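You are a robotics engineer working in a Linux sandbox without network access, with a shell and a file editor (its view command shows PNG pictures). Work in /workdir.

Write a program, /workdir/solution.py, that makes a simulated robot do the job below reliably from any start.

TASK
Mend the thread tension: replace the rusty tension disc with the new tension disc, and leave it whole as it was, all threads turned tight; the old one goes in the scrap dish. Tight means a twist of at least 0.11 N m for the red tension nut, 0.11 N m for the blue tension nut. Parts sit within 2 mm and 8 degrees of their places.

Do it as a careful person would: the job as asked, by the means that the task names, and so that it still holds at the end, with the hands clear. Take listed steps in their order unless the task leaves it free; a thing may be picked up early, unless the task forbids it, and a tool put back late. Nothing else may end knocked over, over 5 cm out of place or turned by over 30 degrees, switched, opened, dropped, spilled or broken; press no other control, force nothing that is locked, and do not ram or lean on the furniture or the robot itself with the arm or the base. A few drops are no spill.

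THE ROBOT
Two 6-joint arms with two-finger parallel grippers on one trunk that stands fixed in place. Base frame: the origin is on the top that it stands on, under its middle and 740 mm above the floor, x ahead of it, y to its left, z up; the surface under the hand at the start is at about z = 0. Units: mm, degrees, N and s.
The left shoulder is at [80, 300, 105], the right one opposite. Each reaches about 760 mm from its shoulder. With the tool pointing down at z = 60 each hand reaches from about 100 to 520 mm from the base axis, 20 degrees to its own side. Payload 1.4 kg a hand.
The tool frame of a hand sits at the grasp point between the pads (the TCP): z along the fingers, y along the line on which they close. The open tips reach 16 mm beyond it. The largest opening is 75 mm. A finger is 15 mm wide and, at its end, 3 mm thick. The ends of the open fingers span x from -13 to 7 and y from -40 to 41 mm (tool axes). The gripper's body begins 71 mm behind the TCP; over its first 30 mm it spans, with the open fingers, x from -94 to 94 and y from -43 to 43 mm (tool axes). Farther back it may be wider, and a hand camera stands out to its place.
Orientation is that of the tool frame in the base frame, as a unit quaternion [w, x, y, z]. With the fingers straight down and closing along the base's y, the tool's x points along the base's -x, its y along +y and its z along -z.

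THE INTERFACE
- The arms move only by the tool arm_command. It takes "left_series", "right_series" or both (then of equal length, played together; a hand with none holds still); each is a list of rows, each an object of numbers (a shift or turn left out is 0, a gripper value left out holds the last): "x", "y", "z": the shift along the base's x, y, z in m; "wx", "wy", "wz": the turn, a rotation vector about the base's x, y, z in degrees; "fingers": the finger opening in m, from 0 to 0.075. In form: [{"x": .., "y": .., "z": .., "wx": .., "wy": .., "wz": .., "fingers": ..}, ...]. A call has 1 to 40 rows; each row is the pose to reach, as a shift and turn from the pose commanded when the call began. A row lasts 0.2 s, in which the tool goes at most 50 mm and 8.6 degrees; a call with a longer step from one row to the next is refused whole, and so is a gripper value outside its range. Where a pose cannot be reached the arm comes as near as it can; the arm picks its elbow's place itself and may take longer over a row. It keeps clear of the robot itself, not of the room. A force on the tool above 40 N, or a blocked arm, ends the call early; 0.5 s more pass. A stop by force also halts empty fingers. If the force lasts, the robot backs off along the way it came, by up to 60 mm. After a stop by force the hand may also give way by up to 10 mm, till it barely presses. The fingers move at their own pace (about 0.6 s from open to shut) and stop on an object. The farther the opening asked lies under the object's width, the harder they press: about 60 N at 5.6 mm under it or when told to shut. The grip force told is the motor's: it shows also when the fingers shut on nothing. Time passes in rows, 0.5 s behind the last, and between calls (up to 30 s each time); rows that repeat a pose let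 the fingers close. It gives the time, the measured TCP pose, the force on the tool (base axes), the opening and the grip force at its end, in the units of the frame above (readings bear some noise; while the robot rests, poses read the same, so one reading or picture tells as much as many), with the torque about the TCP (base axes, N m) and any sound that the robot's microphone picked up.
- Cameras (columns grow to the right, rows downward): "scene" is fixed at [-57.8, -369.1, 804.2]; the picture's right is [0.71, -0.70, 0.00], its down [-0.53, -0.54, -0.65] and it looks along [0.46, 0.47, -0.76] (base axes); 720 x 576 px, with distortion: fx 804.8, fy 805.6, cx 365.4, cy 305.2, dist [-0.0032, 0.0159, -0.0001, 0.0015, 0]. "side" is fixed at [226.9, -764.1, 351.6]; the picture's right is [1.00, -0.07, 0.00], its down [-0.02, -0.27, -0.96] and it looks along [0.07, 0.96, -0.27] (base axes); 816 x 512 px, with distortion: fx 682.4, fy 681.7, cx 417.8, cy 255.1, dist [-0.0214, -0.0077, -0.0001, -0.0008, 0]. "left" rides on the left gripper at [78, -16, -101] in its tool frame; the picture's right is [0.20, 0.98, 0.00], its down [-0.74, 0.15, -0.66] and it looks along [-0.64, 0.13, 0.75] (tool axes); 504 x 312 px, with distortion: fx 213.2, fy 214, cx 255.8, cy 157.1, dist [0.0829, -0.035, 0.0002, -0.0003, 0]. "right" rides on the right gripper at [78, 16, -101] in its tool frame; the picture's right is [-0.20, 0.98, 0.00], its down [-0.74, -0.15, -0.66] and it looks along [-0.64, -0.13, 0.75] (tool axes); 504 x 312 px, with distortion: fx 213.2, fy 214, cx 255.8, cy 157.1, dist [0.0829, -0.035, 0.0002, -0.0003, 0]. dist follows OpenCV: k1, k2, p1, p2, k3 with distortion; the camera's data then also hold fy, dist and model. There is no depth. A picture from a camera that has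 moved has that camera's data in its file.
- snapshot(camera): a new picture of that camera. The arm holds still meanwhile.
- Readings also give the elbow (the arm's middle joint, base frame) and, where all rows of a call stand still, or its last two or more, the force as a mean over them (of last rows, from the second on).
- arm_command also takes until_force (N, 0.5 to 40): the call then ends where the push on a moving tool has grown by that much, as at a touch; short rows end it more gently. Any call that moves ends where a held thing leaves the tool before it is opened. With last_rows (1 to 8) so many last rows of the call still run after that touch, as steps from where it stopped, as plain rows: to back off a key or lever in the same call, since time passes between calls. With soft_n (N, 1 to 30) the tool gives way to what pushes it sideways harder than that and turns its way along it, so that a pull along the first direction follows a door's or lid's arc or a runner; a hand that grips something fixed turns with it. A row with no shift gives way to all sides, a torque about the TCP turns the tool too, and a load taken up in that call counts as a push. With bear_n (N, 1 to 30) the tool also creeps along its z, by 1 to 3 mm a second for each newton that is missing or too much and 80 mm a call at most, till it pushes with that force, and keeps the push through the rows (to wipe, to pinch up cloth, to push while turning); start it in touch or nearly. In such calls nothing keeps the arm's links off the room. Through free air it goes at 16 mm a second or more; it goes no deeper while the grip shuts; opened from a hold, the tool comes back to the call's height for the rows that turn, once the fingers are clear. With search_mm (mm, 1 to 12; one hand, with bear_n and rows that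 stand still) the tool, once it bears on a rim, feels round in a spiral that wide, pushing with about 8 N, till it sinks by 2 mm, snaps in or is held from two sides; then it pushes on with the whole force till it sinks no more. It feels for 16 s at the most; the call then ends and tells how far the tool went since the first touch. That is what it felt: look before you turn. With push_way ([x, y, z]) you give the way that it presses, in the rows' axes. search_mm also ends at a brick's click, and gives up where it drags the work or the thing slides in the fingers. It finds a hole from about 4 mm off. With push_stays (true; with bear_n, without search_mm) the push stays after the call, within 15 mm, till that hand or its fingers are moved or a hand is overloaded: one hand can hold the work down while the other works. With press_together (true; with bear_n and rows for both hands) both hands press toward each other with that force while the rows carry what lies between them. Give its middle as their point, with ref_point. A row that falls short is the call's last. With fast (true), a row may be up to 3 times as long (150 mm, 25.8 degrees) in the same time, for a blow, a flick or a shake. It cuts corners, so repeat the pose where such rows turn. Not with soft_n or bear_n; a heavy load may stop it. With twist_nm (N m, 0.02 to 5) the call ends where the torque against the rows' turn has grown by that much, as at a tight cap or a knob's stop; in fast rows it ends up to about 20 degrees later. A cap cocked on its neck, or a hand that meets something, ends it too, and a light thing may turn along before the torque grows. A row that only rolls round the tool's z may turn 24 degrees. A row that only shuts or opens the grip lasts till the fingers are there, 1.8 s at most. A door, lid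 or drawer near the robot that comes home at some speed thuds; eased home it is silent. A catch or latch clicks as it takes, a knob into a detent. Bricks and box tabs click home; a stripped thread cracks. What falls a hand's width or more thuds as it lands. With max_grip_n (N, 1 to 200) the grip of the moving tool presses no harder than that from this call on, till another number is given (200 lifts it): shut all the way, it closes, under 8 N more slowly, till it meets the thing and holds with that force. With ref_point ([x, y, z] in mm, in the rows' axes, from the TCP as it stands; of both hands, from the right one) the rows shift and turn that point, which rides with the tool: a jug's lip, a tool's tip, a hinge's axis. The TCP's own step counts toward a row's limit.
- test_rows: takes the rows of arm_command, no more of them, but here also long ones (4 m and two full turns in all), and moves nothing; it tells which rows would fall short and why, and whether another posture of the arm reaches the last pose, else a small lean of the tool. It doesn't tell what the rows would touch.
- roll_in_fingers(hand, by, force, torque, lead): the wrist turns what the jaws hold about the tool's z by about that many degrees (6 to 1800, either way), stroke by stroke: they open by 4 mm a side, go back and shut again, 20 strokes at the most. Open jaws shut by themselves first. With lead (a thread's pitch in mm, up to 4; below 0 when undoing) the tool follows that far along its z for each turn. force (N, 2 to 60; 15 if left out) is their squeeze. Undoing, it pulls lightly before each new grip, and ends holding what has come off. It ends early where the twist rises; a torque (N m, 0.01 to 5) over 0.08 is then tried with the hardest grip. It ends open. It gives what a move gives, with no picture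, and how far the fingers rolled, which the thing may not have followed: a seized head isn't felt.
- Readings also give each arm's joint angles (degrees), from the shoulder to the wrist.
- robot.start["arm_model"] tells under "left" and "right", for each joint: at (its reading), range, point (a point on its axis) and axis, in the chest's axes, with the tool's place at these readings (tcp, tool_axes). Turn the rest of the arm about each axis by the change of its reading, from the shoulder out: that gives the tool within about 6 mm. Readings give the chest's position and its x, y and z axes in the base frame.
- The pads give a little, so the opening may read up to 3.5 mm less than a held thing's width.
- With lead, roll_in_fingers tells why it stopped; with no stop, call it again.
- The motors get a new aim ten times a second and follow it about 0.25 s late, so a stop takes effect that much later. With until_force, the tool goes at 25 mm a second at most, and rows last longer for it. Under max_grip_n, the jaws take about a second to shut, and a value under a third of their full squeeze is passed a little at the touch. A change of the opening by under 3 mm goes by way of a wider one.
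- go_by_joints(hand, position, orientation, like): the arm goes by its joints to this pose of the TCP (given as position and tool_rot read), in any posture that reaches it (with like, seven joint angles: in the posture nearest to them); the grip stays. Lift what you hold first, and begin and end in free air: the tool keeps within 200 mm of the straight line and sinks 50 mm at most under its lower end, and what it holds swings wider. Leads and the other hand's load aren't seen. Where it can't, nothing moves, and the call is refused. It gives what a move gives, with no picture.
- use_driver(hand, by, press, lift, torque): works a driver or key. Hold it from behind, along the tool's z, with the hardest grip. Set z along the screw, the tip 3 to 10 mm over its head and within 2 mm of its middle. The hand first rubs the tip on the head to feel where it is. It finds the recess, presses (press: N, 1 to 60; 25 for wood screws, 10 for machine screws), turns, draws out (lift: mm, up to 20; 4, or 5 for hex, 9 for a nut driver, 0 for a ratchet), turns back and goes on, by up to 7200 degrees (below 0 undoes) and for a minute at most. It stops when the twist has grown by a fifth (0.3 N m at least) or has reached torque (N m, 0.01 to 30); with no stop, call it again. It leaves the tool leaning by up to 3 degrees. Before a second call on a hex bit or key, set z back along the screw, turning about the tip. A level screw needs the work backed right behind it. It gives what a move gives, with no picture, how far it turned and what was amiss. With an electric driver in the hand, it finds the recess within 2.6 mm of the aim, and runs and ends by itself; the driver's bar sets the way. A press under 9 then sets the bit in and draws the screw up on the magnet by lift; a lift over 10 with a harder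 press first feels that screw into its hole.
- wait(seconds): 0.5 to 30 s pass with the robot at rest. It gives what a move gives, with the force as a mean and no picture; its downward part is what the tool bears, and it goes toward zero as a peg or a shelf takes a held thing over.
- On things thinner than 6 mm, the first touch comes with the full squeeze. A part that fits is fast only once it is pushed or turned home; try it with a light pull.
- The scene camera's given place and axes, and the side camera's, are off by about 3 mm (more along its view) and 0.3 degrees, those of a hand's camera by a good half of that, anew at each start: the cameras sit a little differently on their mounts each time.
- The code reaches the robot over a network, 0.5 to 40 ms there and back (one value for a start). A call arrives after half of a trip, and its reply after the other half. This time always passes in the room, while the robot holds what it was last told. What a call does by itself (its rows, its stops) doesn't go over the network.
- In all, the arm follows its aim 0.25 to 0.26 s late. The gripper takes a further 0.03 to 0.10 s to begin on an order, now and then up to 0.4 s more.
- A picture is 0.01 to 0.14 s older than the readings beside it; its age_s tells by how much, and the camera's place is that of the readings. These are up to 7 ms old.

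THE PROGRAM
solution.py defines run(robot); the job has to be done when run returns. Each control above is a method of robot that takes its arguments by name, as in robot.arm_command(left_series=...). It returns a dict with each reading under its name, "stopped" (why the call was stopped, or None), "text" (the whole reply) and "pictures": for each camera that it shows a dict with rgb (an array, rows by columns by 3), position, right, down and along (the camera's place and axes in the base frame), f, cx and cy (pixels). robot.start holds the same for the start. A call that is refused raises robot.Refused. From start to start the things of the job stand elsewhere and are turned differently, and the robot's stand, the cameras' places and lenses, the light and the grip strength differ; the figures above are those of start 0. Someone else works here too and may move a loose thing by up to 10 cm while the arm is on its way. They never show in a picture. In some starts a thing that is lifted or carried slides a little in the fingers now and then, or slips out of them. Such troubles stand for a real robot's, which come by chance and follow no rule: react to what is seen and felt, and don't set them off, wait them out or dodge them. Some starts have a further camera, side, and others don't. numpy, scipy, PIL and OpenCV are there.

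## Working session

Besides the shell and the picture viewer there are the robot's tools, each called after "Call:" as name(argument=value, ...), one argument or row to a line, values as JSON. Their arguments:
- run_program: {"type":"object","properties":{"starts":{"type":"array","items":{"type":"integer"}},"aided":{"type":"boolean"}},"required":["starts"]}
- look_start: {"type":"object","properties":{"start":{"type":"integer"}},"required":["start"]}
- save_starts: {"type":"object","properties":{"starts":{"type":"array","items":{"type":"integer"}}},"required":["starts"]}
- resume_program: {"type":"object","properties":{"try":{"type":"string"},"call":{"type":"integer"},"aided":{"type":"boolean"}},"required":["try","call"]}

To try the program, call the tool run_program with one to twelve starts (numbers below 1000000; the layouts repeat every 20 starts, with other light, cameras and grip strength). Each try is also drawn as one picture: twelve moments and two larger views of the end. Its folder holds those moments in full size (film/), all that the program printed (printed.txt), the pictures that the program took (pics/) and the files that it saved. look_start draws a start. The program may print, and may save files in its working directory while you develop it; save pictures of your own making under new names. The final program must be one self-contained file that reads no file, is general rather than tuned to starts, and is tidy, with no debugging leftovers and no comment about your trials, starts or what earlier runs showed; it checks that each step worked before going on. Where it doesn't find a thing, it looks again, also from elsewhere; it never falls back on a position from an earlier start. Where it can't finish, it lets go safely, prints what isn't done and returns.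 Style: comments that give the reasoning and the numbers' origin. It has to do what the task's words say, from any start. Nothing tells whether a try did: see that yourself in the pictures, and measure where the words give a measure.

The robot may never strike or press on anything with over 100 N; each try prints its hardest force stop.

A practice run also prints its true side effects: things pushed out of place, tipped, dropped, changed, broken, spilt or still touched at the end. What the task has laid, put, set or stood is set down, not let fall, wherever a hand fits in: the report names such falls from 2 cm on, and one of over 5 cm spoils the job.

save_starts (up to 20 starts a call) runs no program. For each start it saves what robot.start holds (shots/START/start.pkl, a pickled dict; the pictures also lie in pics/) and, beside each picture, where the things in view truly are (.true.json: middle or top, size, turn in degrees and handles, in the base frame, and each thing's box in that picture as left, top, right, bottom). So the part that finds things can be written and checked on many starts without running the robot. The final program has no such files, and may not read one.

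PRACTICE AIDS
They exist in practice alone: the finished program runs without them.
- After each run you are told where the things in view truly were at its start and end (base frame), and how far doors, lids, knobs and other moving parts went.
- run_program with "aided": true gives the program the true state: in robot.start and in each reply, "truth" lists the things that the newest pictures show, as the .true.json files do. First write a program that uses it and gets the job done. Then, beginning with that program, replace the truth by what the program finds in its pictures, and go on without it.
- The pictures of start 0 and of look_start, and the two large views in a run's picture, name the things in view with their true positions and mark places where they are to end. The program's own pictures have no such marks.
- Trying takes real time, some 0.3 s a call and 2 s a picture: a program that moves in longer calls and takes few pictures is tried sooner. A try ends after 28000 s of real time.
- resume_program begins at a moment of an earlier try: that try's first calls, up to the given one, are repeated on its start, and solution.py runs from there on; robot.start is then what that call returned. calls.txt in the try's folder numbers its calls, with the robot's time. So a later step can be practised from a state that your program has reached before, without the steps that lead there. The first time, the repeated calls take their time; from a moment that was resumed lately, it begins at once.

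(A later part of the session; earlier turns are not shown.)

View /tmp/zscene.png

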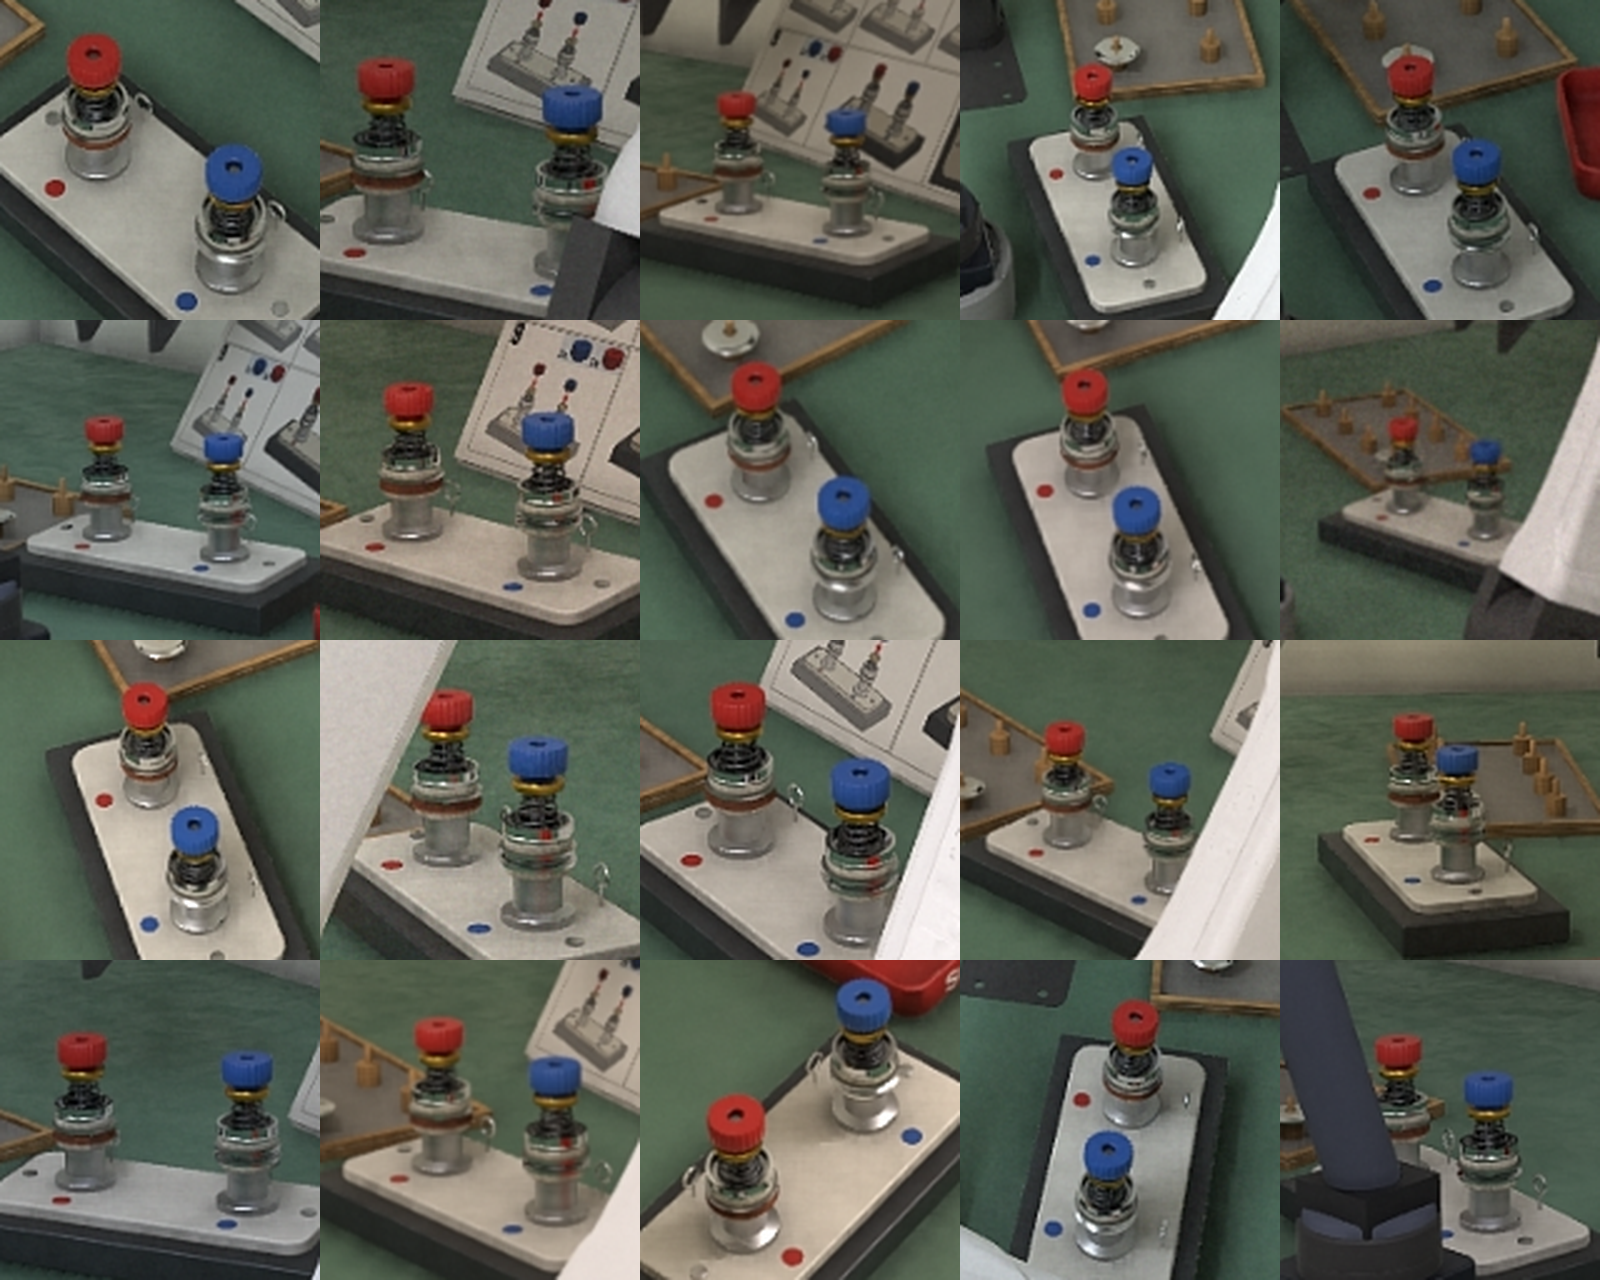

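View /tmp/all.png

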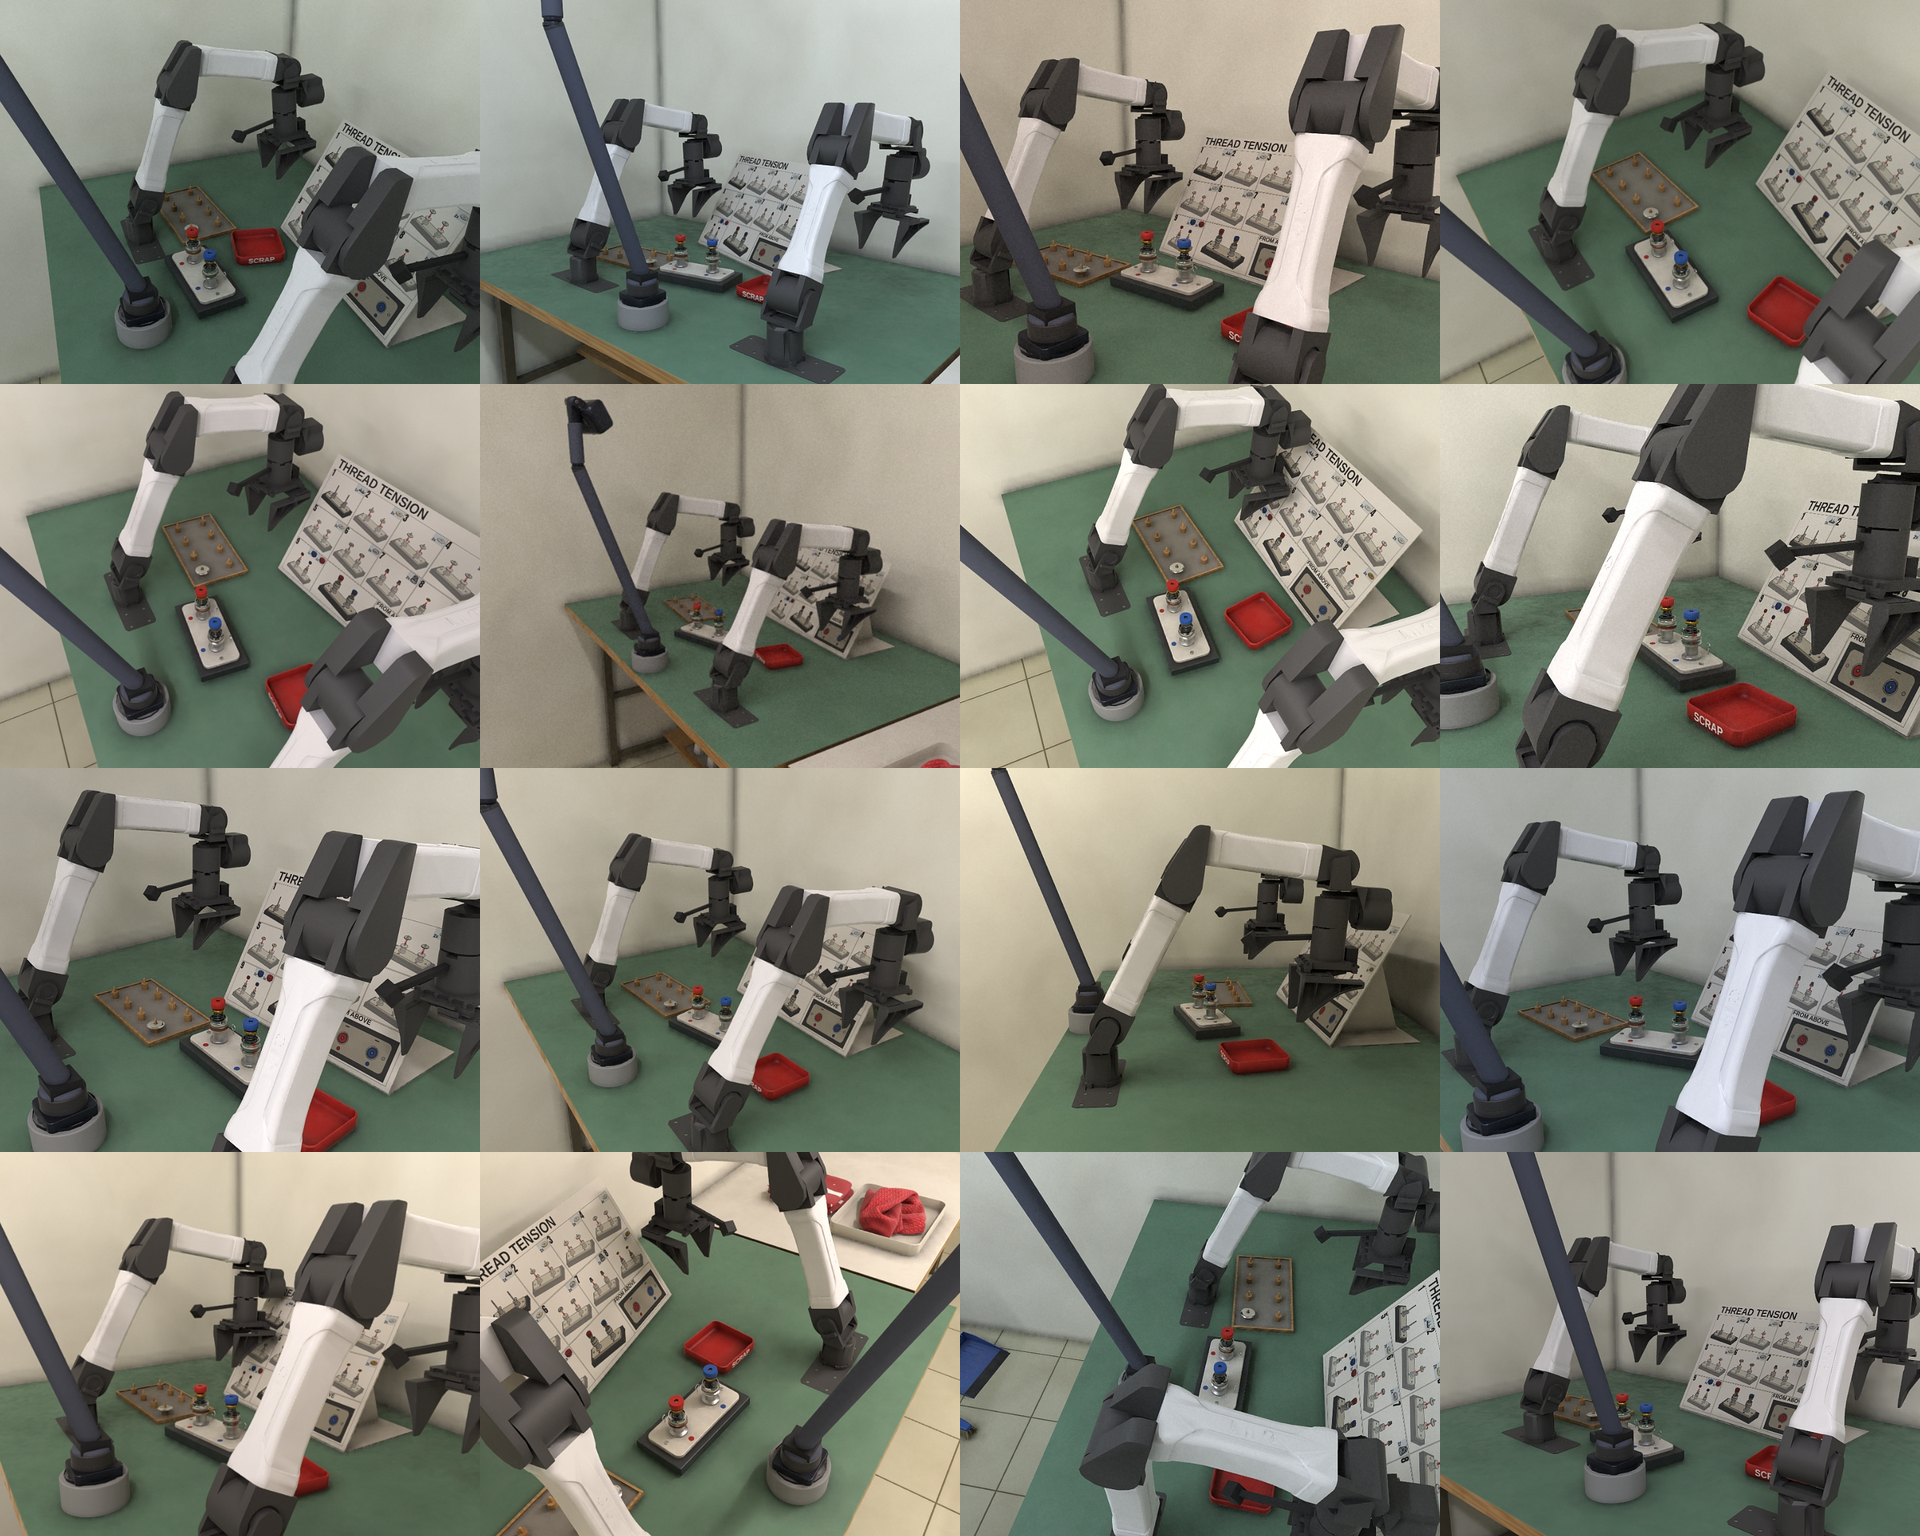

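```bash
mkdir -p /workdir/dev; cd /workdir; cat > dev/base.py <<'E'
import numpy as np, pickle, cv2, time
from scipy.spatial.transform import Rotation as Rot
LOG=[]
def Rq(q): return Rot.from_quat([q[1],q[2],q[3],q[0]]).as_matrix()
DOWN=np.diag([-1.,1,-1])
def Rz(d): return Rot.from_euler('z',d,degrees=True).as_matrix()
def Ry(d): return Rot.from_euler('y',d,degrees=True).as_matrix()
def Rx(d): return Rot.from_euler('x',d,degrees=True).as_matrix()
def rv(R): return Rot.from_matrix(R).as_rotvec(degrees=True)
class H:
    def __init__(s,robot,n):
        s.r=robot; s.n=n; s.last=robot.start
        s.cp=np.array(robot.start[n+'_position'],float); s.cR=Rq(robot.start[n+'_tool_rot'])
    def p(s): return np.array(s.last[s.n+'_position'],float)
    def R(s): return Rq(s.last[s.n+'_tool_rot'])
    def go(s,p=None,R=None,f=None,step=30,hold=1,**kw):
        p=s.cp if p is None else np.array(p,float); R=s.cR if R is None else R
        d=p-s.cp; w=rv(R@s.cR.T)
        n=max(1,int(np.ceil(max(np.linalg.norm(d)/step,np.linalg.norm(w)/7))))
        rows=[]
        for i in list(range(1,n+1))+[n]*hold:
            t=i/n; row=dict(zip('x y z wx wy wz'.split(),[float(v) for v in list(d*t/1000)+list(w*t)]))
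            if f is not None: row['fingers']=f/1000
            rows.append(row)
        s.last=s.r.arm_command(**{s.n+'_series':rows},**kw)
        s.cp=p; s.cR=R
        LOG.append(('go',s.n,p,R,s.last))
        print(f"{s.n} t={s.last['clock']} cmd",p.round(1),'err',(s.p()-p).round(1),rv(s.R()@R.T).round(2),'F',s.last[s.n+'_wrist_force'],'open',s.last[s.n+'_opening'],s.last[s.n+'_finger_force'],s.last['stopped'],list(s.last.get('pictures',{})))
        return s.last
    def snap(s,c=None):
        r=s.r.snapshot(camera=c or s.n); LOG.append(('snap',s.n,s.cp,s.cR,r)); return r
def save(): pickle.dump(LOG,open('log.pkl','wb'))
E
cat > dev/e1.py <<'E'
def run(robot):
    L=H(robot,'left')
    print(robot.start.keys())
    r=L.go([330,296,180]); print(r['text']); print(r.keys())
    r=L.snap(); print(r['text']); print(r.keys())
    for p,yaw in [([320,300,130],0),([310,213,80],0),([290,213,55],0),([330,150,170],0),([341,83,170],0),([341,83,135],0),([341,83,135],-40),([341,83,135],-80),([380,40,170],0),([360,0,170],-40)]:
        L.go(p,Rz(yaw)@DOWN); L.snap()
    save()
E
cat dev/base.py dev/e1.py > solution.py
```

```text
(no output)
```

Call:
run_program(
  starts=[0],
  aided=true,
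)

```text
start 0: the program ran to its end; ended at 17 s after 22 calls; force stops 0; side effects: none; picture: runs/002_start0/film.png
truly, at the start (base frame, mm): tension block middle [340.0, 38.0, 52.0], turned -90.0 degrees; felt pad middle [341.0, 83.0, 54.0], turned -90.0 degrees; tension disc middle [287.0, 213.0, 22.0], turned -90.0 degrees; tension disc middle [341.0, 83.0, 61.0], turned -90.0 degrees; felt pad middle [341.0, 83.0, 65.0], turned -90.0 degrees; spring cup middle [341.0, 83.0, 70.0], turned -90.0 degrees; cone spring middle [341.0, 83.0, 79.0], turned -90.0 degrees; stop washer middle [341.0, 83.0, 90.0], turned -90.0 degrees; felt pad middle [340.0, -7.0, 54.0], turned -90.0 degrees; tension disc middle [340.0, -7.0, 58.0], turned -90.0 degrees; tension disc middle [340.0, -7.0, 61.0], turned -90.0 degrees; felt pad middle [340.0, -7.0, 65.0], turned -90.0 degrees; spring cup middle [340.0, -7.0, 71.0], turned -90.0 degrees; cone spring middle [340.0, -7.0, 79.0], turned -90.0 degrees; stop washer middle [340.0, -7.0, 90.0], turned -90.0 degrees; red tension nut middle [341.0, 83.0, 100.0], turned -90.0 degrees
truly, at the end (base frame, mm): tension block middle [340.0, 38.0, 52.0], turned -90.0 degrees; felt pad middle [341.0, 83.0, 54.0], turned -90.0 degrees; tension disc middle [287.0, 213.0, 22.0], turned -90.0 degrees; tension disc middle [341.0, 83.0, 61.0], turned -90.0 degrees; felt pad middle [341.0, 83.0, 65.0], turned -90.0 degrees; spring cup middle [341.0, 83.0, 70.0], turned -90.0 degrees; cone spring middle [341.0, 83.0, 79.0], turned -90.0 degrees; stop washer middle [341.0, 83.0, 90.0], turned -90.0 degrees; felt pad middle [340.0, -7.0, 54.0], turned -90.0 degrees; tension disc middle [340.0, -7.0, 58.0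], turned -90.0 degrees; tension disc middle [340.0, -7.0, 61.0], turned -90.0 degrees; felt pad middle [340.0, -7.0, 65.0], turned -90.0 degrees; spring cup middle [340.0, -7.0, 71.0], turned -90.0 degrees; cone spring middle [340.0, -7.0, 79.0], turned -90.0 degrees; stop washer middle [340.0, -7.0, 90.0], turned -90.0 degrees; red tension nut middle [341.0, 83.0, 100.0], turned -90.0 degrees
left_ft_torque: [0.03, -0.01, -0.02]
left_opening: 75.0
left_finger_force: 0.0
left_joint angles: [0.5, 12.8, 0.0, 80.0, 87.5, 89.7, 0.4]
left_elbow: [138.9, 299.0, 361.9]
left hand out of reach, approached as far as the arm can: row 3 (row 3: joint 4 at its end (1 is at the shoulder); short by 11.0 mm and 0.0 degrees)
right_position: [396.7, -295.5, 123.9]
right_tool_rot: [-0.009, 0.0, 1.0, 0.003]
right_wrist_force: [0.6, -0.5, -0.2]
right_ft_torque: [0.01, -0.03, 0.0]
right_opening: 75.0
right_finger_force: 0.0
right_joint angles: [0.5, 25.5, 0.0, 73.7, 81.8, 89.6, 0.5]
right_elbow: [194.1, -298.9, 343.0]
left joints allow a turn about the tool's z of: [120.0, -120.0]
chest position: [-0.2, 0.1, 104.9]
chest axes: [[1.0, 0.0, 0.0], [0.0, 1.0, 0.0], [0.0, 0.0, 1.0]]
dict_keys(['stopped', 'text', 'clock', 'left_position', 'left_tool_rot', 'left_wrist_force', 'left_ft_torque', 'left_opening', 'left_finger_force', 'left_joint angles', 'left_elbow', 'left hand out of reach, approached as far as the arm can', 'right_position', 'right_tool_rot', 'right_wrist_force', 'right_ft_torque', 'right_opening', 'right_finger_force', 'right_joint angles', 'right_elbow', "left joints allow a turn about the tool's z of", 'chest position', 'chest axes', 'truth', 'pictures'])
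taken
dict_keys(['stopped', 'text', 'taken', 'truth', 'pictures'])
left t=2.3 cmd [320. 300. 130.] err [ 9.4 -1.9 -8.7] [-0.11  0.11  0.  ] F [2.9, -0.4, 1.9] open 75.0 0.0 None []
left t=3.9 cmd [310. 213.  80.] err [ 8.2 -0.8 -3.5] [-0.46 -0.92  0.  ] F [1.3, 0.7, 1.2] open 75.0 0.1 None []
left t=5.0 cmd [290. 213.  55.] err [ 7.6 -0.3 -8.2] [-0.23  0.23  0.  ] F [2.8, 0.1, 0.4] open 75.0 0.0 None []
left t=6.8 cmd [330. 150. 170.] err [ 4.4  1.1 -7.3] [-0.46 -0.34  0.  ] F [-2.5, 1.7, -1.7] open 75.0 0.0 None []
left t=7.7 cmd [341.  83. 170.] err [-2.8 45.4 -8. ] [-0.34 -0.34  0.11] F [-2.8, 2.4, -2.7] open 75.0 0.1 None []
left t=8.8 cmd [341.  83. 135.] err [-0.5 43.9 -8.8] [-0.23  0.11  0.11] F [2.8, -0.9, 0.6] open 75.0 0.1 None []
left t=10.8 cmd [341.  83. 135.] err [-0.3 46.6 -8.1] [-0.48 -0.31  0.59] F [-0.2, 0.3, 0.0] open 75.0 0.1 None []
left t=12.7 cmd [341.  83. 135.] err [  1.7  44.9 -11.6] [0.1  0.66 0.55] F [2.4, -1.9, 0.7] open 75.0 0.1 None []
left t=14.9 cmd [380.  40. 170.] err [-19.9  62.2 -24.1] [ -0.58  -0.93 -33.83] F [-5.1, 2.7, -3.1] open 75.0 0.0 None []
left t=16.8 cmd [360.   0. 170.] err [-17.5  65.6 -24.8] [ -0.71  -0.61 -32.75] F [0.1, 1.7, 0.1] open 75.0 0.0 None []
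```

```bash
cd /workdir; ls runs/002_start0 runs/002_start0/pics; cat runs/002_start0/calls.txt | head -30; head -20 runs/002_start0/printed.txt; python3 -c "
from PIL import Image
import glob
fs=sorted(glob.glob('runs/002_start0/pics/*left.png'))
W=Image.new('RGB',(3*504,4*312))
for j,f in enumerate(fs[:12]): W.paste(Image.open(f),((j%3)*504,(j//3)*312))
W.save('/tmp/a.png')
"
```

```text
runs/002_start0:
calls.txt
film
film.png
log.pkl
pics
printed.txt
solution.py

runs/002_start0/pics:
000_left.json
000_left.png
000_right.json
000_right.png
000_scene.json
000_scene.png
000_side.json
000_side.png
002_left.json
002_left.png
004_left.json
004_left.png
006_left.json
006_left.png
009_left.json
009_left.png
011_left.json
011_left.png
013_left.json
013_left.png
015_left.json
015_left.png
018_left.json
018_left.png
020_left.json
020_left.png
022_left.json
022_left.png
025_left.json
025_left.png
1 1.2 s arm_command
2 1.2 s snapshot
3 2.3 s arm_command
4 2.3 s snapshot
5 3.9 s arm_command
6 3.9 s snapshot
7 5.0 s arm_command
8 5.0 s snapshot
9 6.8 s arm_command
10 6.8 s snapshot
11 7.7 s arm_command
12 7.7 s snapshot
13 8.8 s arm_command
14 8.9 s snapshot
15 10.8 s arm_command
16 10.8 s snapshot
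17 12.7 s arm_command
18 12.8 s snapshot
19 14.9 s arm_command
20 14.9 s snapshot
21 16.8 s arm_command
22 16.9 s snapshot
dict_keys(['stopped', 'text', 'clock', 'left_position', 'left_tool_rot', 'left_wrist_force', 'left_ft_torque', 'left_opening', 'left_finger_force', 'left_joint angles', 'left_elbow', 'right_position', 'right_tool_rot', 'right_wrist_force', 'right_ft_torque', 'right_opening', 'right_finger_force', 'right_joint angles', 'right_elbow', 'chest position', 'chest axes', 'truth', 'pictures', 'arm_model'])
left t=1.2 cmd [330. 296. 180.] err [10.5  0.5 -9.7] [-0.   -0.11 -0.11] F [4.8, 0.2, 2.6] open 75.0 0.0 None []
clock: 1.2
left_position: [340.5, 296.5, 170.3]
left_tool_rot: [-0.003, 0.001, 1.0, -0.003]
left_wrist_force: [4.8, 0.2, 2.6]
left_ft_torque: [0.03, -0.01, -0.02]
left_opening: 75.0
left_finger_force: 0.0
left_joint angles: [0.5, 12.8, 0.0, 80.0, 87.5, 89.7, 0.4]
left_elbow: [138.9, 299.0, 361.9]
left hand out of reach, approached as far as the arm can: row 3 (row 3: joint 4 at its end (1 is at the shoulder); short by 11.0 mm and 0.0 degrees)
right_position: [396.7, -295.5, 123.9]
right_tool_rot: [-0.009, 0.0, 1.0, 0.003]
right_wrist_force: [0.6, -0.5, -0.2]
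right_ft_torque: [0.01, -0.03, 0.0]
right_opening: 75.0
right_finger_force: 0.0
right_joint angles: [0.5, 25.5, 0.0, 73.7, 81.8, 89.6, 0.5]
right_elbow: [194.1, -298.9, 343.0]
```

View /tmp/a.png

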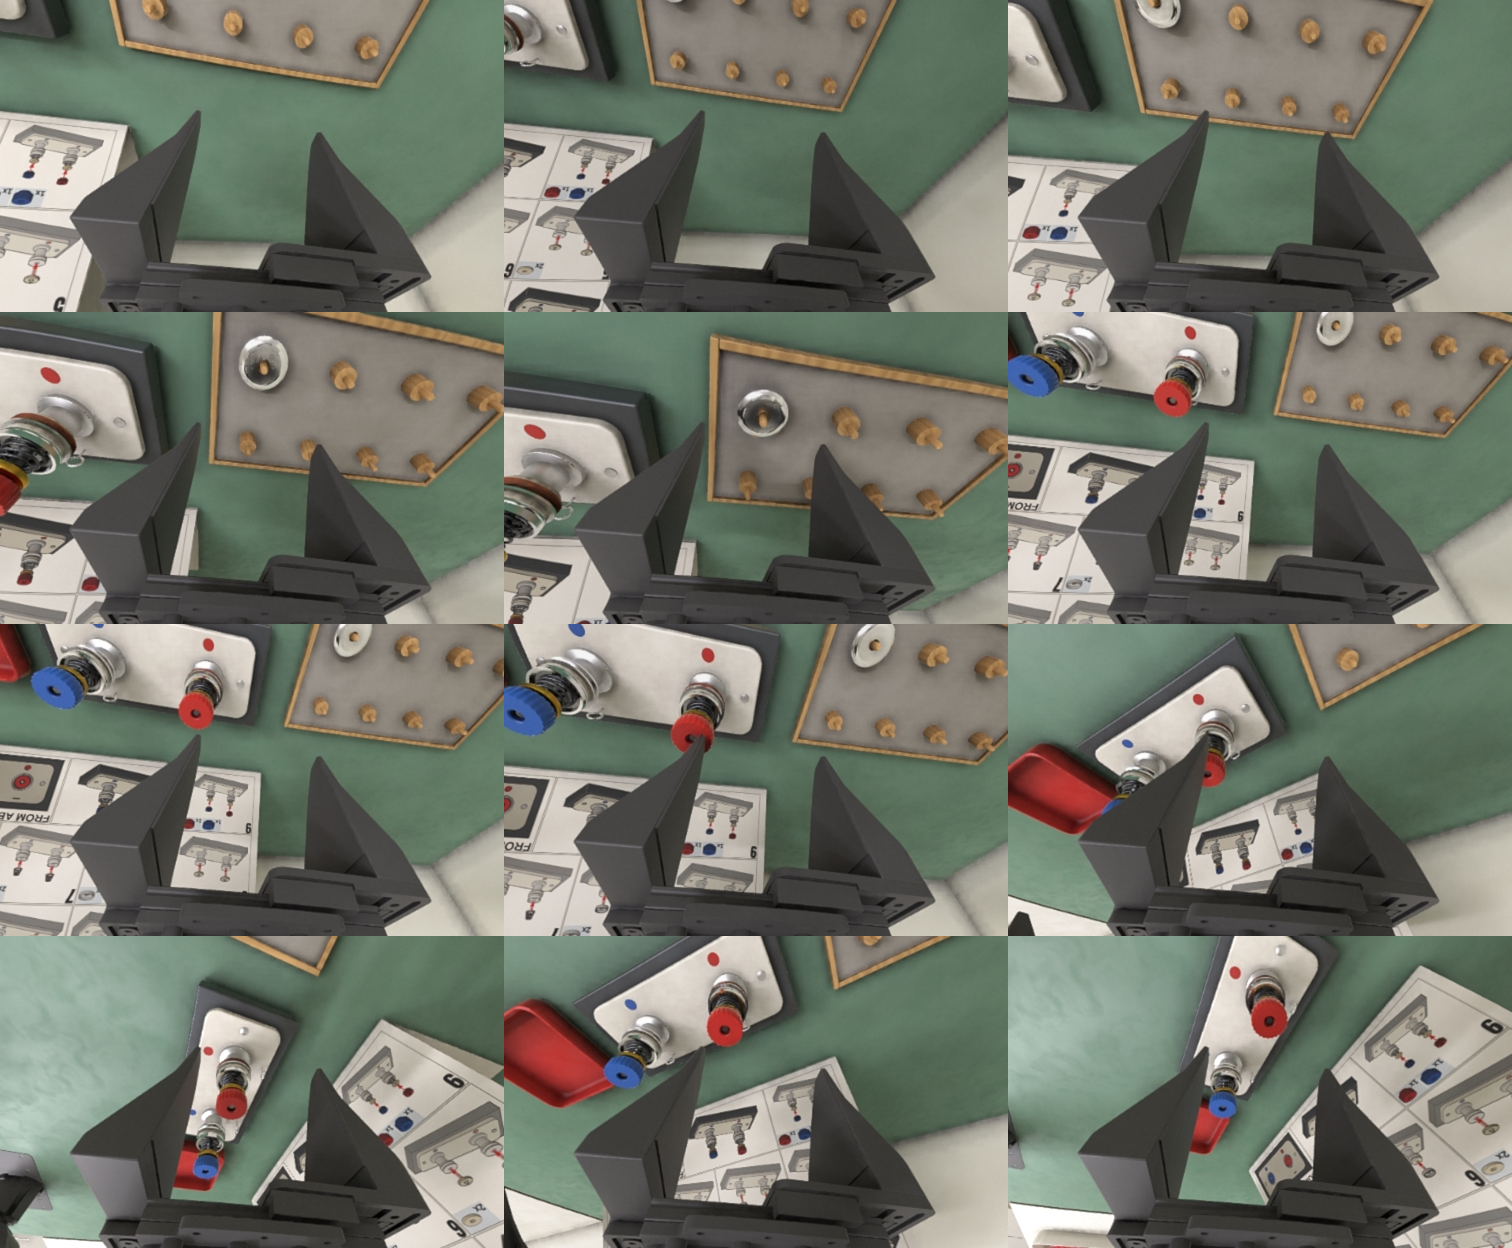

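```bash
cd /workdir; cat > dev/kin.py <<'E'
class Kin:
    def __init__(s,start,n):
        m=start['arm_model'][n]; k=[0,1,3,4,5,6]; s.k=k
        C=np.array(start['chest position']); A=np.array(start['chest axes']).T
        s.at=np.array(m['at'])[k]; s.rng=np.array(m['range'])[k]
        s.pt=(A@np.array(m['point'])[k].T).T+C; s.ax=(A@np.array(m['axis'])[k].T).T
        s.ax/=np.linalg.norm(s.ax,axis=1)[:,None]
        s.tcp=A@np.array(m['tcp'])+C; s.R0=Rot.from_matrix(A@np.array(m['tool_axes']).T).as_matrix()
    def fk(s,q,jac=False):
        R=np.eye(3); t=np.zeros(3); P=[];W=[]
        for i in range(6):
            P.append(R@s.pt[i]+t); W.append(R@s.ax[i])
            r=cv2.Rodrigues(s.ax[i]*np.radians(q[i]-s.at[i]))[0]
            t=t+R@(s.pt[i]-r@s.pt[i]); R=R@r
        p=R@s.tcp+t; R=R@s.R0
        if not jac: return p,R
        P=np.array(P);W=np.array(W)
        return p,R,np.vstack([np.cross(W,p-P).T*np.pi/180,W.T])
    def ik(s,p,R,q=None):
        q=np.array(s.at if q is None else q,float)
        for _ in range(60):
            a,B,J=s.fk(q,True); e=np.r_[p-a,rv(R@B.T)]
            if np.abs(e).max()<1e-3: break
            d=np.linalg.solve(J.T@J+1e-4*np.eye(6),J.T@e); q+=d*min(1,20/np.abs(d).max())
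        ok=np.abs(e).max()<0.05
        return q,(min((q-s.rng[:,0]).min(),(s.rng[:,1]-q).min()) if ok else -99)
E
cat dev/base.py dev/kin.py > /tmp/t.py; cat >> /tmp/t.py <<'E'
st=pickle.load(open('shots/0/start.pkl','rb')); K=Kin(st,'left')
for r in [100,130,160,190,220,250,280,310,340,370,400,430,460,490,520]:
    zs=[z for z in range(0,300,5) if K.ik(np.array([60+r,300,z]),DOWN)[1]>0]
    print(r,zs[:1],zs[-1:],K.ik(np.array([60+r,300,100]),DOWN)[0].round(0))
lg=pickle.load(open('runs/002_start0/log.pkl','rb'))
for e in lg:
    if e[0]=='go':
        r=e[-1]; q=np.array(r['left_joint angles'])[K.k]; p,R=K.fk(q)
        print(q,(p-r['left_position']).round(1),rv(R@Rq(r['left_tool_rot']).T).round(2))
print([ (t['name'],t['centre']) for t in lg[-1][-1]['truth']] if isinstance(lg[-1][-1]['truth'],list) else lg[-1][-1]['truth'])
import json
for s in range(20):
    st=pickle.load(open(f'shots/{s}/start.pkl','rb'))
    print(s,st['chest position'],st['left_position'],st['left_tool_rot'],st['arm_model']['left']['point'][0],st['pictures']['left']['f'],st['pictures']['left']['cx'],st['pictures']['left']['dist'],st['pictures']['left']['rgb'].shape, (Rq(st['left_tool_rot']).T@(st['pictures']['left']['position']-st['left_position'])).round(1))
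E
python3 /tmp/t.py
```

```text
100 [0] [145] [  0. -29. 132.  77.  90.   0.]
130 [0] [160] [  0. -22. 128.  74.  90.   0.]
160 [0] [170] [  0. -15. 123.  72.  90.   0.]
190 [0] [175] [  0.  -8. 118.  70.  90.   0.]
220 [0] [180] [  0.  -1. 112.  70.  90.   0.]
250 [0] [175] [  0.   5. 105.  70.  90.   0.]
280 [0] [170] [ 0. 12. 97. 71. 90.  0.]
310 [0] [165] [ 0. 18. 89. 73. 90.  0.]
340 [0] [150] [ 0. 25. 79. 75. 90.  0.]
370 [0] [135] [ 0. 33. 68. 79. 90.  0.]
400 [0] [110] [ 0. 41. 54. 85. 90.  0.]
430 [0] [75] [ 0. 55. 29. 96. 90.  0.]
460 [0] [30] [  0.  73.  -5. 111.  90.   0.]
490 [] [] [  0.  74.  -5. 110.  90.   0.]
520 [] [] [  0.  75.  -5. 108.  90.  -0.]
[ 0.5 12.8 80.  87.5 89.7  0.4] [ 0.1 -0.1 -0.1] [ 0.04 -0.03  0.02]
[ 0.3  9.1 95.6 75.4 89.9  0.3] [-0.1  0.  -0.1] [ 0.01 -0.01  0.01]
[ 16.    9.3 105.4  64.2  89.8  16.1] [0.1 0.4 0.1] [-0.04 -0.08  0.1 ]
[ 17.1   7.9 114.3  58.   89.8  17.1] [-0.4  0.1 -0.3] [0.1  0.03 0.01]
[24.9 18.  75.  86.5 89.8 25. ] [-0.1  0.4 -0.2] [ 0.07 -0.02  0.11]
[27.9 21.4 70.6 87.5 89.8 28. ] [ 0.2  0.1 -0.4] [-0.07  0.   -0.01]
[28.  21.3 78.9 79.8 89.8 28.1] [-0.4 -0.   0.1] [ 0.05 -0.01 -0.01]
[32.1 22.  77.8 79.8 89.7 -7.3] [-0.1 -0.1 -0.4] [0.01 0.14 0.01]
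[ 36.4  20.4  80.8  79.4  89.7 -43.1] [-0.5  0.2  0.1] [ 0.01  0.01 -0.04]
[33.3 30.2 61.3 87.5 89.7 -0.5] [-0.2  0.1 -0.3] [0.02 0.05 0.03]
[ 42.9  30.7  60.7  87.8  89.6 -29.9] [-0.2  0.3 -0.3] [ 0.01  0.07 -0.04]
[('tension block', [340.0, 38.0, 52.0]), ('felt pad', [341.0, 83.0, 54.0]), ('tension disc', [287.0, 213.0, 22.0]), ('tension disc', [341.0, 83.0, 61.0]), ('felt pad', [341.0, 83.0, 65.0]), ('spring cup', [341.0, 83.0, 70.0]), ('cone spring', [341.0, 83.0, 79.0]), ('stop washer', [341.0, 83.0, 90.0]), ('felt pad', [340.0, -7.0, 54.0]), ('tension disc', [340.0, -7.0, 58.0]), ('tension disc', [340.0, -7.0, 61.0]), ('felt pad', [340.0, -7.0, 65.0]), ('spring cup', [340.0, -7.0, 71.0]), ('cone spring', [340.0, -7.0, 79.0]), ('stop washer', [340.0, -7.0, 90.0]), ('red tension nut', [341.0, 83.0, 100.0])]
0 [-0.2, 0.1, 104.9] [396.1, 295.8, 120.8] [-0.004, 0.0, 1.0, -0.003] [60.0, 300.0, -40.9] 213.2 255.8 [ 0.0829 -0.035   0.0002 -0.0003  0.    ] (312, 504, 3) [  78.   -16.2 -101.7]
1 [-0.2, -0.0, 104.8] [397.0, 295.5, 120.6] [-0.004, 0.0, 1.0, -0.005] [60.0, 300.0, -40.9] 213.2 255.8 [ 0.0829 -0.035   0.0002 -0.0003  0.    ] (312, 504, 3) [  77.9  -16.9 -101.4]
2 [-0.1, 0.0, 105.0] [397.5, 295.4, 126.5] [-0.003, -0.001, 1.0, -0.004] [60.0, 300.0, -40.9] 213.2 255.8 [ 0.0829 -0.035   0.0002 -0.0003  0.    ] (312, 504, 3) [  78.2  -16.5 -101.7]
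3 [-0.0, 0.0, 105.0] [396.3, 295.2, 121.6] [-0.004, -0.001, 1.0, -0.004] [60.0, 300.0, -40.9] 213.2 255.8 [ 0.0829 -0.035   0.0002 -0.0003  0.    ] (312, 504, 3) [  78.2  -16.3 -102. ]
4 [-0.1, -0.2, 105.1] [398.1, 295.4, 127.8] [0.001, 0.0, 1.0, -0.003] [60.0, 300.0, -40.9] 213.2 255.8 [ 0.0829 -0.035   0.0002 -0.0003  0.    ] (312, 504, 3) [  77.9  -16.5 -101.8]
5 [0.0, -0.2, 104.9] [396.3, 295.6, 121.4] [-0.004, 0.0, 1.0, -0.004] [60.0, 300.0, -40.9] 213.2 255.8 [ 0.0829 -0.035   0.0002 -0.0003  0.    ] (312, 504, 3) [  78.   -16.1 -101.7]
6 [0.0, 0.3, 104.9] [396.8, 295.5, 121.3] [-0.002, -0.001, 1.0, -0.004] [60.0, 300.0, -40.9] 213.2 255.8 [ 0.0829 -0.035   0.0002 -0.0003  0.    ] (312, 504, 3) [  77.   -15.9 -102.1]
7 [-0.2, -0.0, 104.9] [396.8, 295.6, 120.5] [-0.003, 0.0, 1.0, -0.004] [60.0, 300.0, -40.9] 213.2 255.8 [ 0.0829 -0.035   0.0002 -0.0003  0.    ] (312, 504, 3) [  77.1  -16.9 -102.2]
8 [-0.0, 0.0, 105.1] [397.6, 295.2, 120.7] [-0.001, 0.0, 1.0, -0.004] [60.0, 300.0, -40.9] 213.2 255.8 [ 0.0829 -0.035   0.0002 -0.0003  0.    ] (312, 504, 3) [  77.2  -16.1 -101.9]
9 [-0.1, -0.2, 104.9] [395.7, 296.0, 121.6] [-0.005, -0.001, 1.0, -0.003] [60.0, 300.0, -40.9] 213.2 255.8 [ 0.0829 -0.035   0.0002 -0.0003  0.    ] (312, 504, 3) [  77.5  -16.6 -101.6]
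10 [-0.0, 0.1, 105.0] [397.5, 295.4, 118.5] [-0.002, -0.001, 1.0, -0.003] [60.0, 300.0, -40.9] 213.2 255.8 [ 0.0829 -0.035   0.0002 -0.0003  0.    ] (312, 504, 3) [  77.2  -16.3 -102. ]
11 [0.1, 0.0, 105.0] [396.2, 295.5, 120.9] [-0.004, -0.001, 1.0, -0.004] [60.0, 300.0, -40.9] 213.2 255.8 [ 0.0829 -0.035   0.0002 -0.0003  0.    ] (312, 504, 3) [  78.2  -16.1 -101.8]
12 [0.0, -0.0, 104.9] [396.4, 296.0, 125.2] [-0.003, -0.001, 1.0, -0.003] [60.0, 300.0, -40.9] 213.2 255.8 [ 0.0829 -0.035   0.0002 -0.0003  0.    ] (312, 504, 3) [  77.6  -16.9 -101.6]
13 [0.1, -0.0, 104.9] [393.1, 296.7, 115.5] [-0.011, -0.002, 1.0, -0.001] [60.0, 300.0, -40.9] 213.2 255.8 [ 0.0829 -0.035   0.0002 -0.0003  0.    ] (312, 504, 3) [  77.8  -16.6 -102. ]
14 [-0.1, 0.0, 105.1] [397.5, 295.7, 117.3] [-0.002, -0.001, 1.0, -0.004] [60.0, 300.0, -40.9] 213.2 255.8 [ 0.0829 -0.035   0.0002 -0.0003  0.    ] (312, 504, 3) [  78.2  -16.4 -102.1]
15 [0.0, -0.1, 104.9] [396.9, 295.6, 121.0] [-0.004, 0.0, 1.0, -0.003] [60.0, 300.0, -40.9] 213.2 255.8 [ 0.0829 -0.035   0.0002 -0.0003  0.    ] (312, 504, 3) [  77.5  -15.7 -101.8]
16 [0.0, 0.1, 105.1] [398.5, 295.4, 110.1] [-0.001, -0.001, 1.0, -0.003] [60.0, 300.0, -40.9] 213.2 255.8 [ 0.0829 -0.035   0.0002 -0.0003  0.    ] (312, 504, 3) [  77.8  -15.5 -101.4]
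17 [0.1, -0.1, 105.2] [393.5, 295.7, 124.0] [-0.009, -0.001, 1.0, -0.004] [60.0, 300.0, -40.9] 213.2 255.8 [ 0.0829 -0.035   0.0002 -0.0003  0.    ] (312, 504, 3) [  78.3  -16.1 -101.8]
18 [0.0, -0.0, 105.1] [395.5, 295.9, 123.7] [-0.006, -0.001, 1.0, -0.002] [60.0, 300.0, -40.9] 213.2 255.8 [ 0.0829 -0.035   0.0002 -0.0003  0.    ] (312, 504, 3) [  77.   -15.8 -102. ]
19 [-0.3, -0.1, 105.0] [396.7, 295.9, 127.4] [-0.003, -0.001, 1.0, -0.003] [60.0, 300.0, -40.9] 213.2 255.8 [ 0.0829 -0.035   0.0002 -0.0003  0.    ] (312, 504, 3) [  77.8  -15.9 -102. ]
```

```bash
cd /workdir; cat > dev/util.py <<'E'
import json,pickle,numpy as np,cv2,glob
from PIL import Image
from scipy.spatial.transform import Rotation as Rot
def Rz(d): return Rot.from_euler('z',d,degrees=True).as_matrix()
def proj(c,P):
    d=np.asarray(P,float)-c['position']; z=d@c['along']; x=d@c['right']/z; y=d@c['down']/z
    k=c['dist']; r=x*x+y*y; s=1+k[0]*r+k[1]*r*r
    xd=x*s+2*k[2]*x*y+k[3]*(r+2*x*x); yd=y*s+k[2]*(r+2*y*y)+2*k[3]*x*y
    return np.stack([c['cx']+c['f']*xd, c['cy']+c['fy']*yd],-1)
def load(s): return pickle.load(open(f'/workdir/shots/{s}/start.pkl','rb'))
def truth(s): 
    o={}
    for t in json.load(open(f'/workdir/shots/{s}/pics/000_scene.true.json'))['things']:
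        if t['name']=='tension disc' and t['centre'][2]>30: continue
        o[t['name']]=t
    return o
def ortho(c,org,yaw,z,xr,yr,res):
    X,Y=np.meshgrid(np.arange(xr[0],xr[1],res),np.arange(yr[1],yr[0],-res))
    P=np.stack([X,Y,0*X+z],-1)@Rz(yaw).T+[org[0],org[1],0]
    uv=proj(c,P).astype(np.float32)
    return cv2.remap(c['rgb'],uv[...,0],uv[...,1],cv2.INTER_CUBIC)
E
cat > /tmp/t.py <<'E'
import sys; sys.path.insert(0,'/workdir/dev')
from util import *
ims=[]
for s,cam in [(13,'side'),(14,'side'),(5,'side')]:
    c=load(s)['pictures'][cam]; T=truth(s); b=T['tension block']; d=T['tension disc']
    ims.append(np.hstack([ortho(c,b['centre'],b['yaw'],26,(-120,120),(-60,110),1/3),ortho(c,d['centre'],d['yaw'],8,(-220,60),(-50,120),1/3)]))
Image.fromarray(np.vstack(ims)).save('/tmp/a.png')
E
python3 /tmp/t.py
```

```text
(no output)
```

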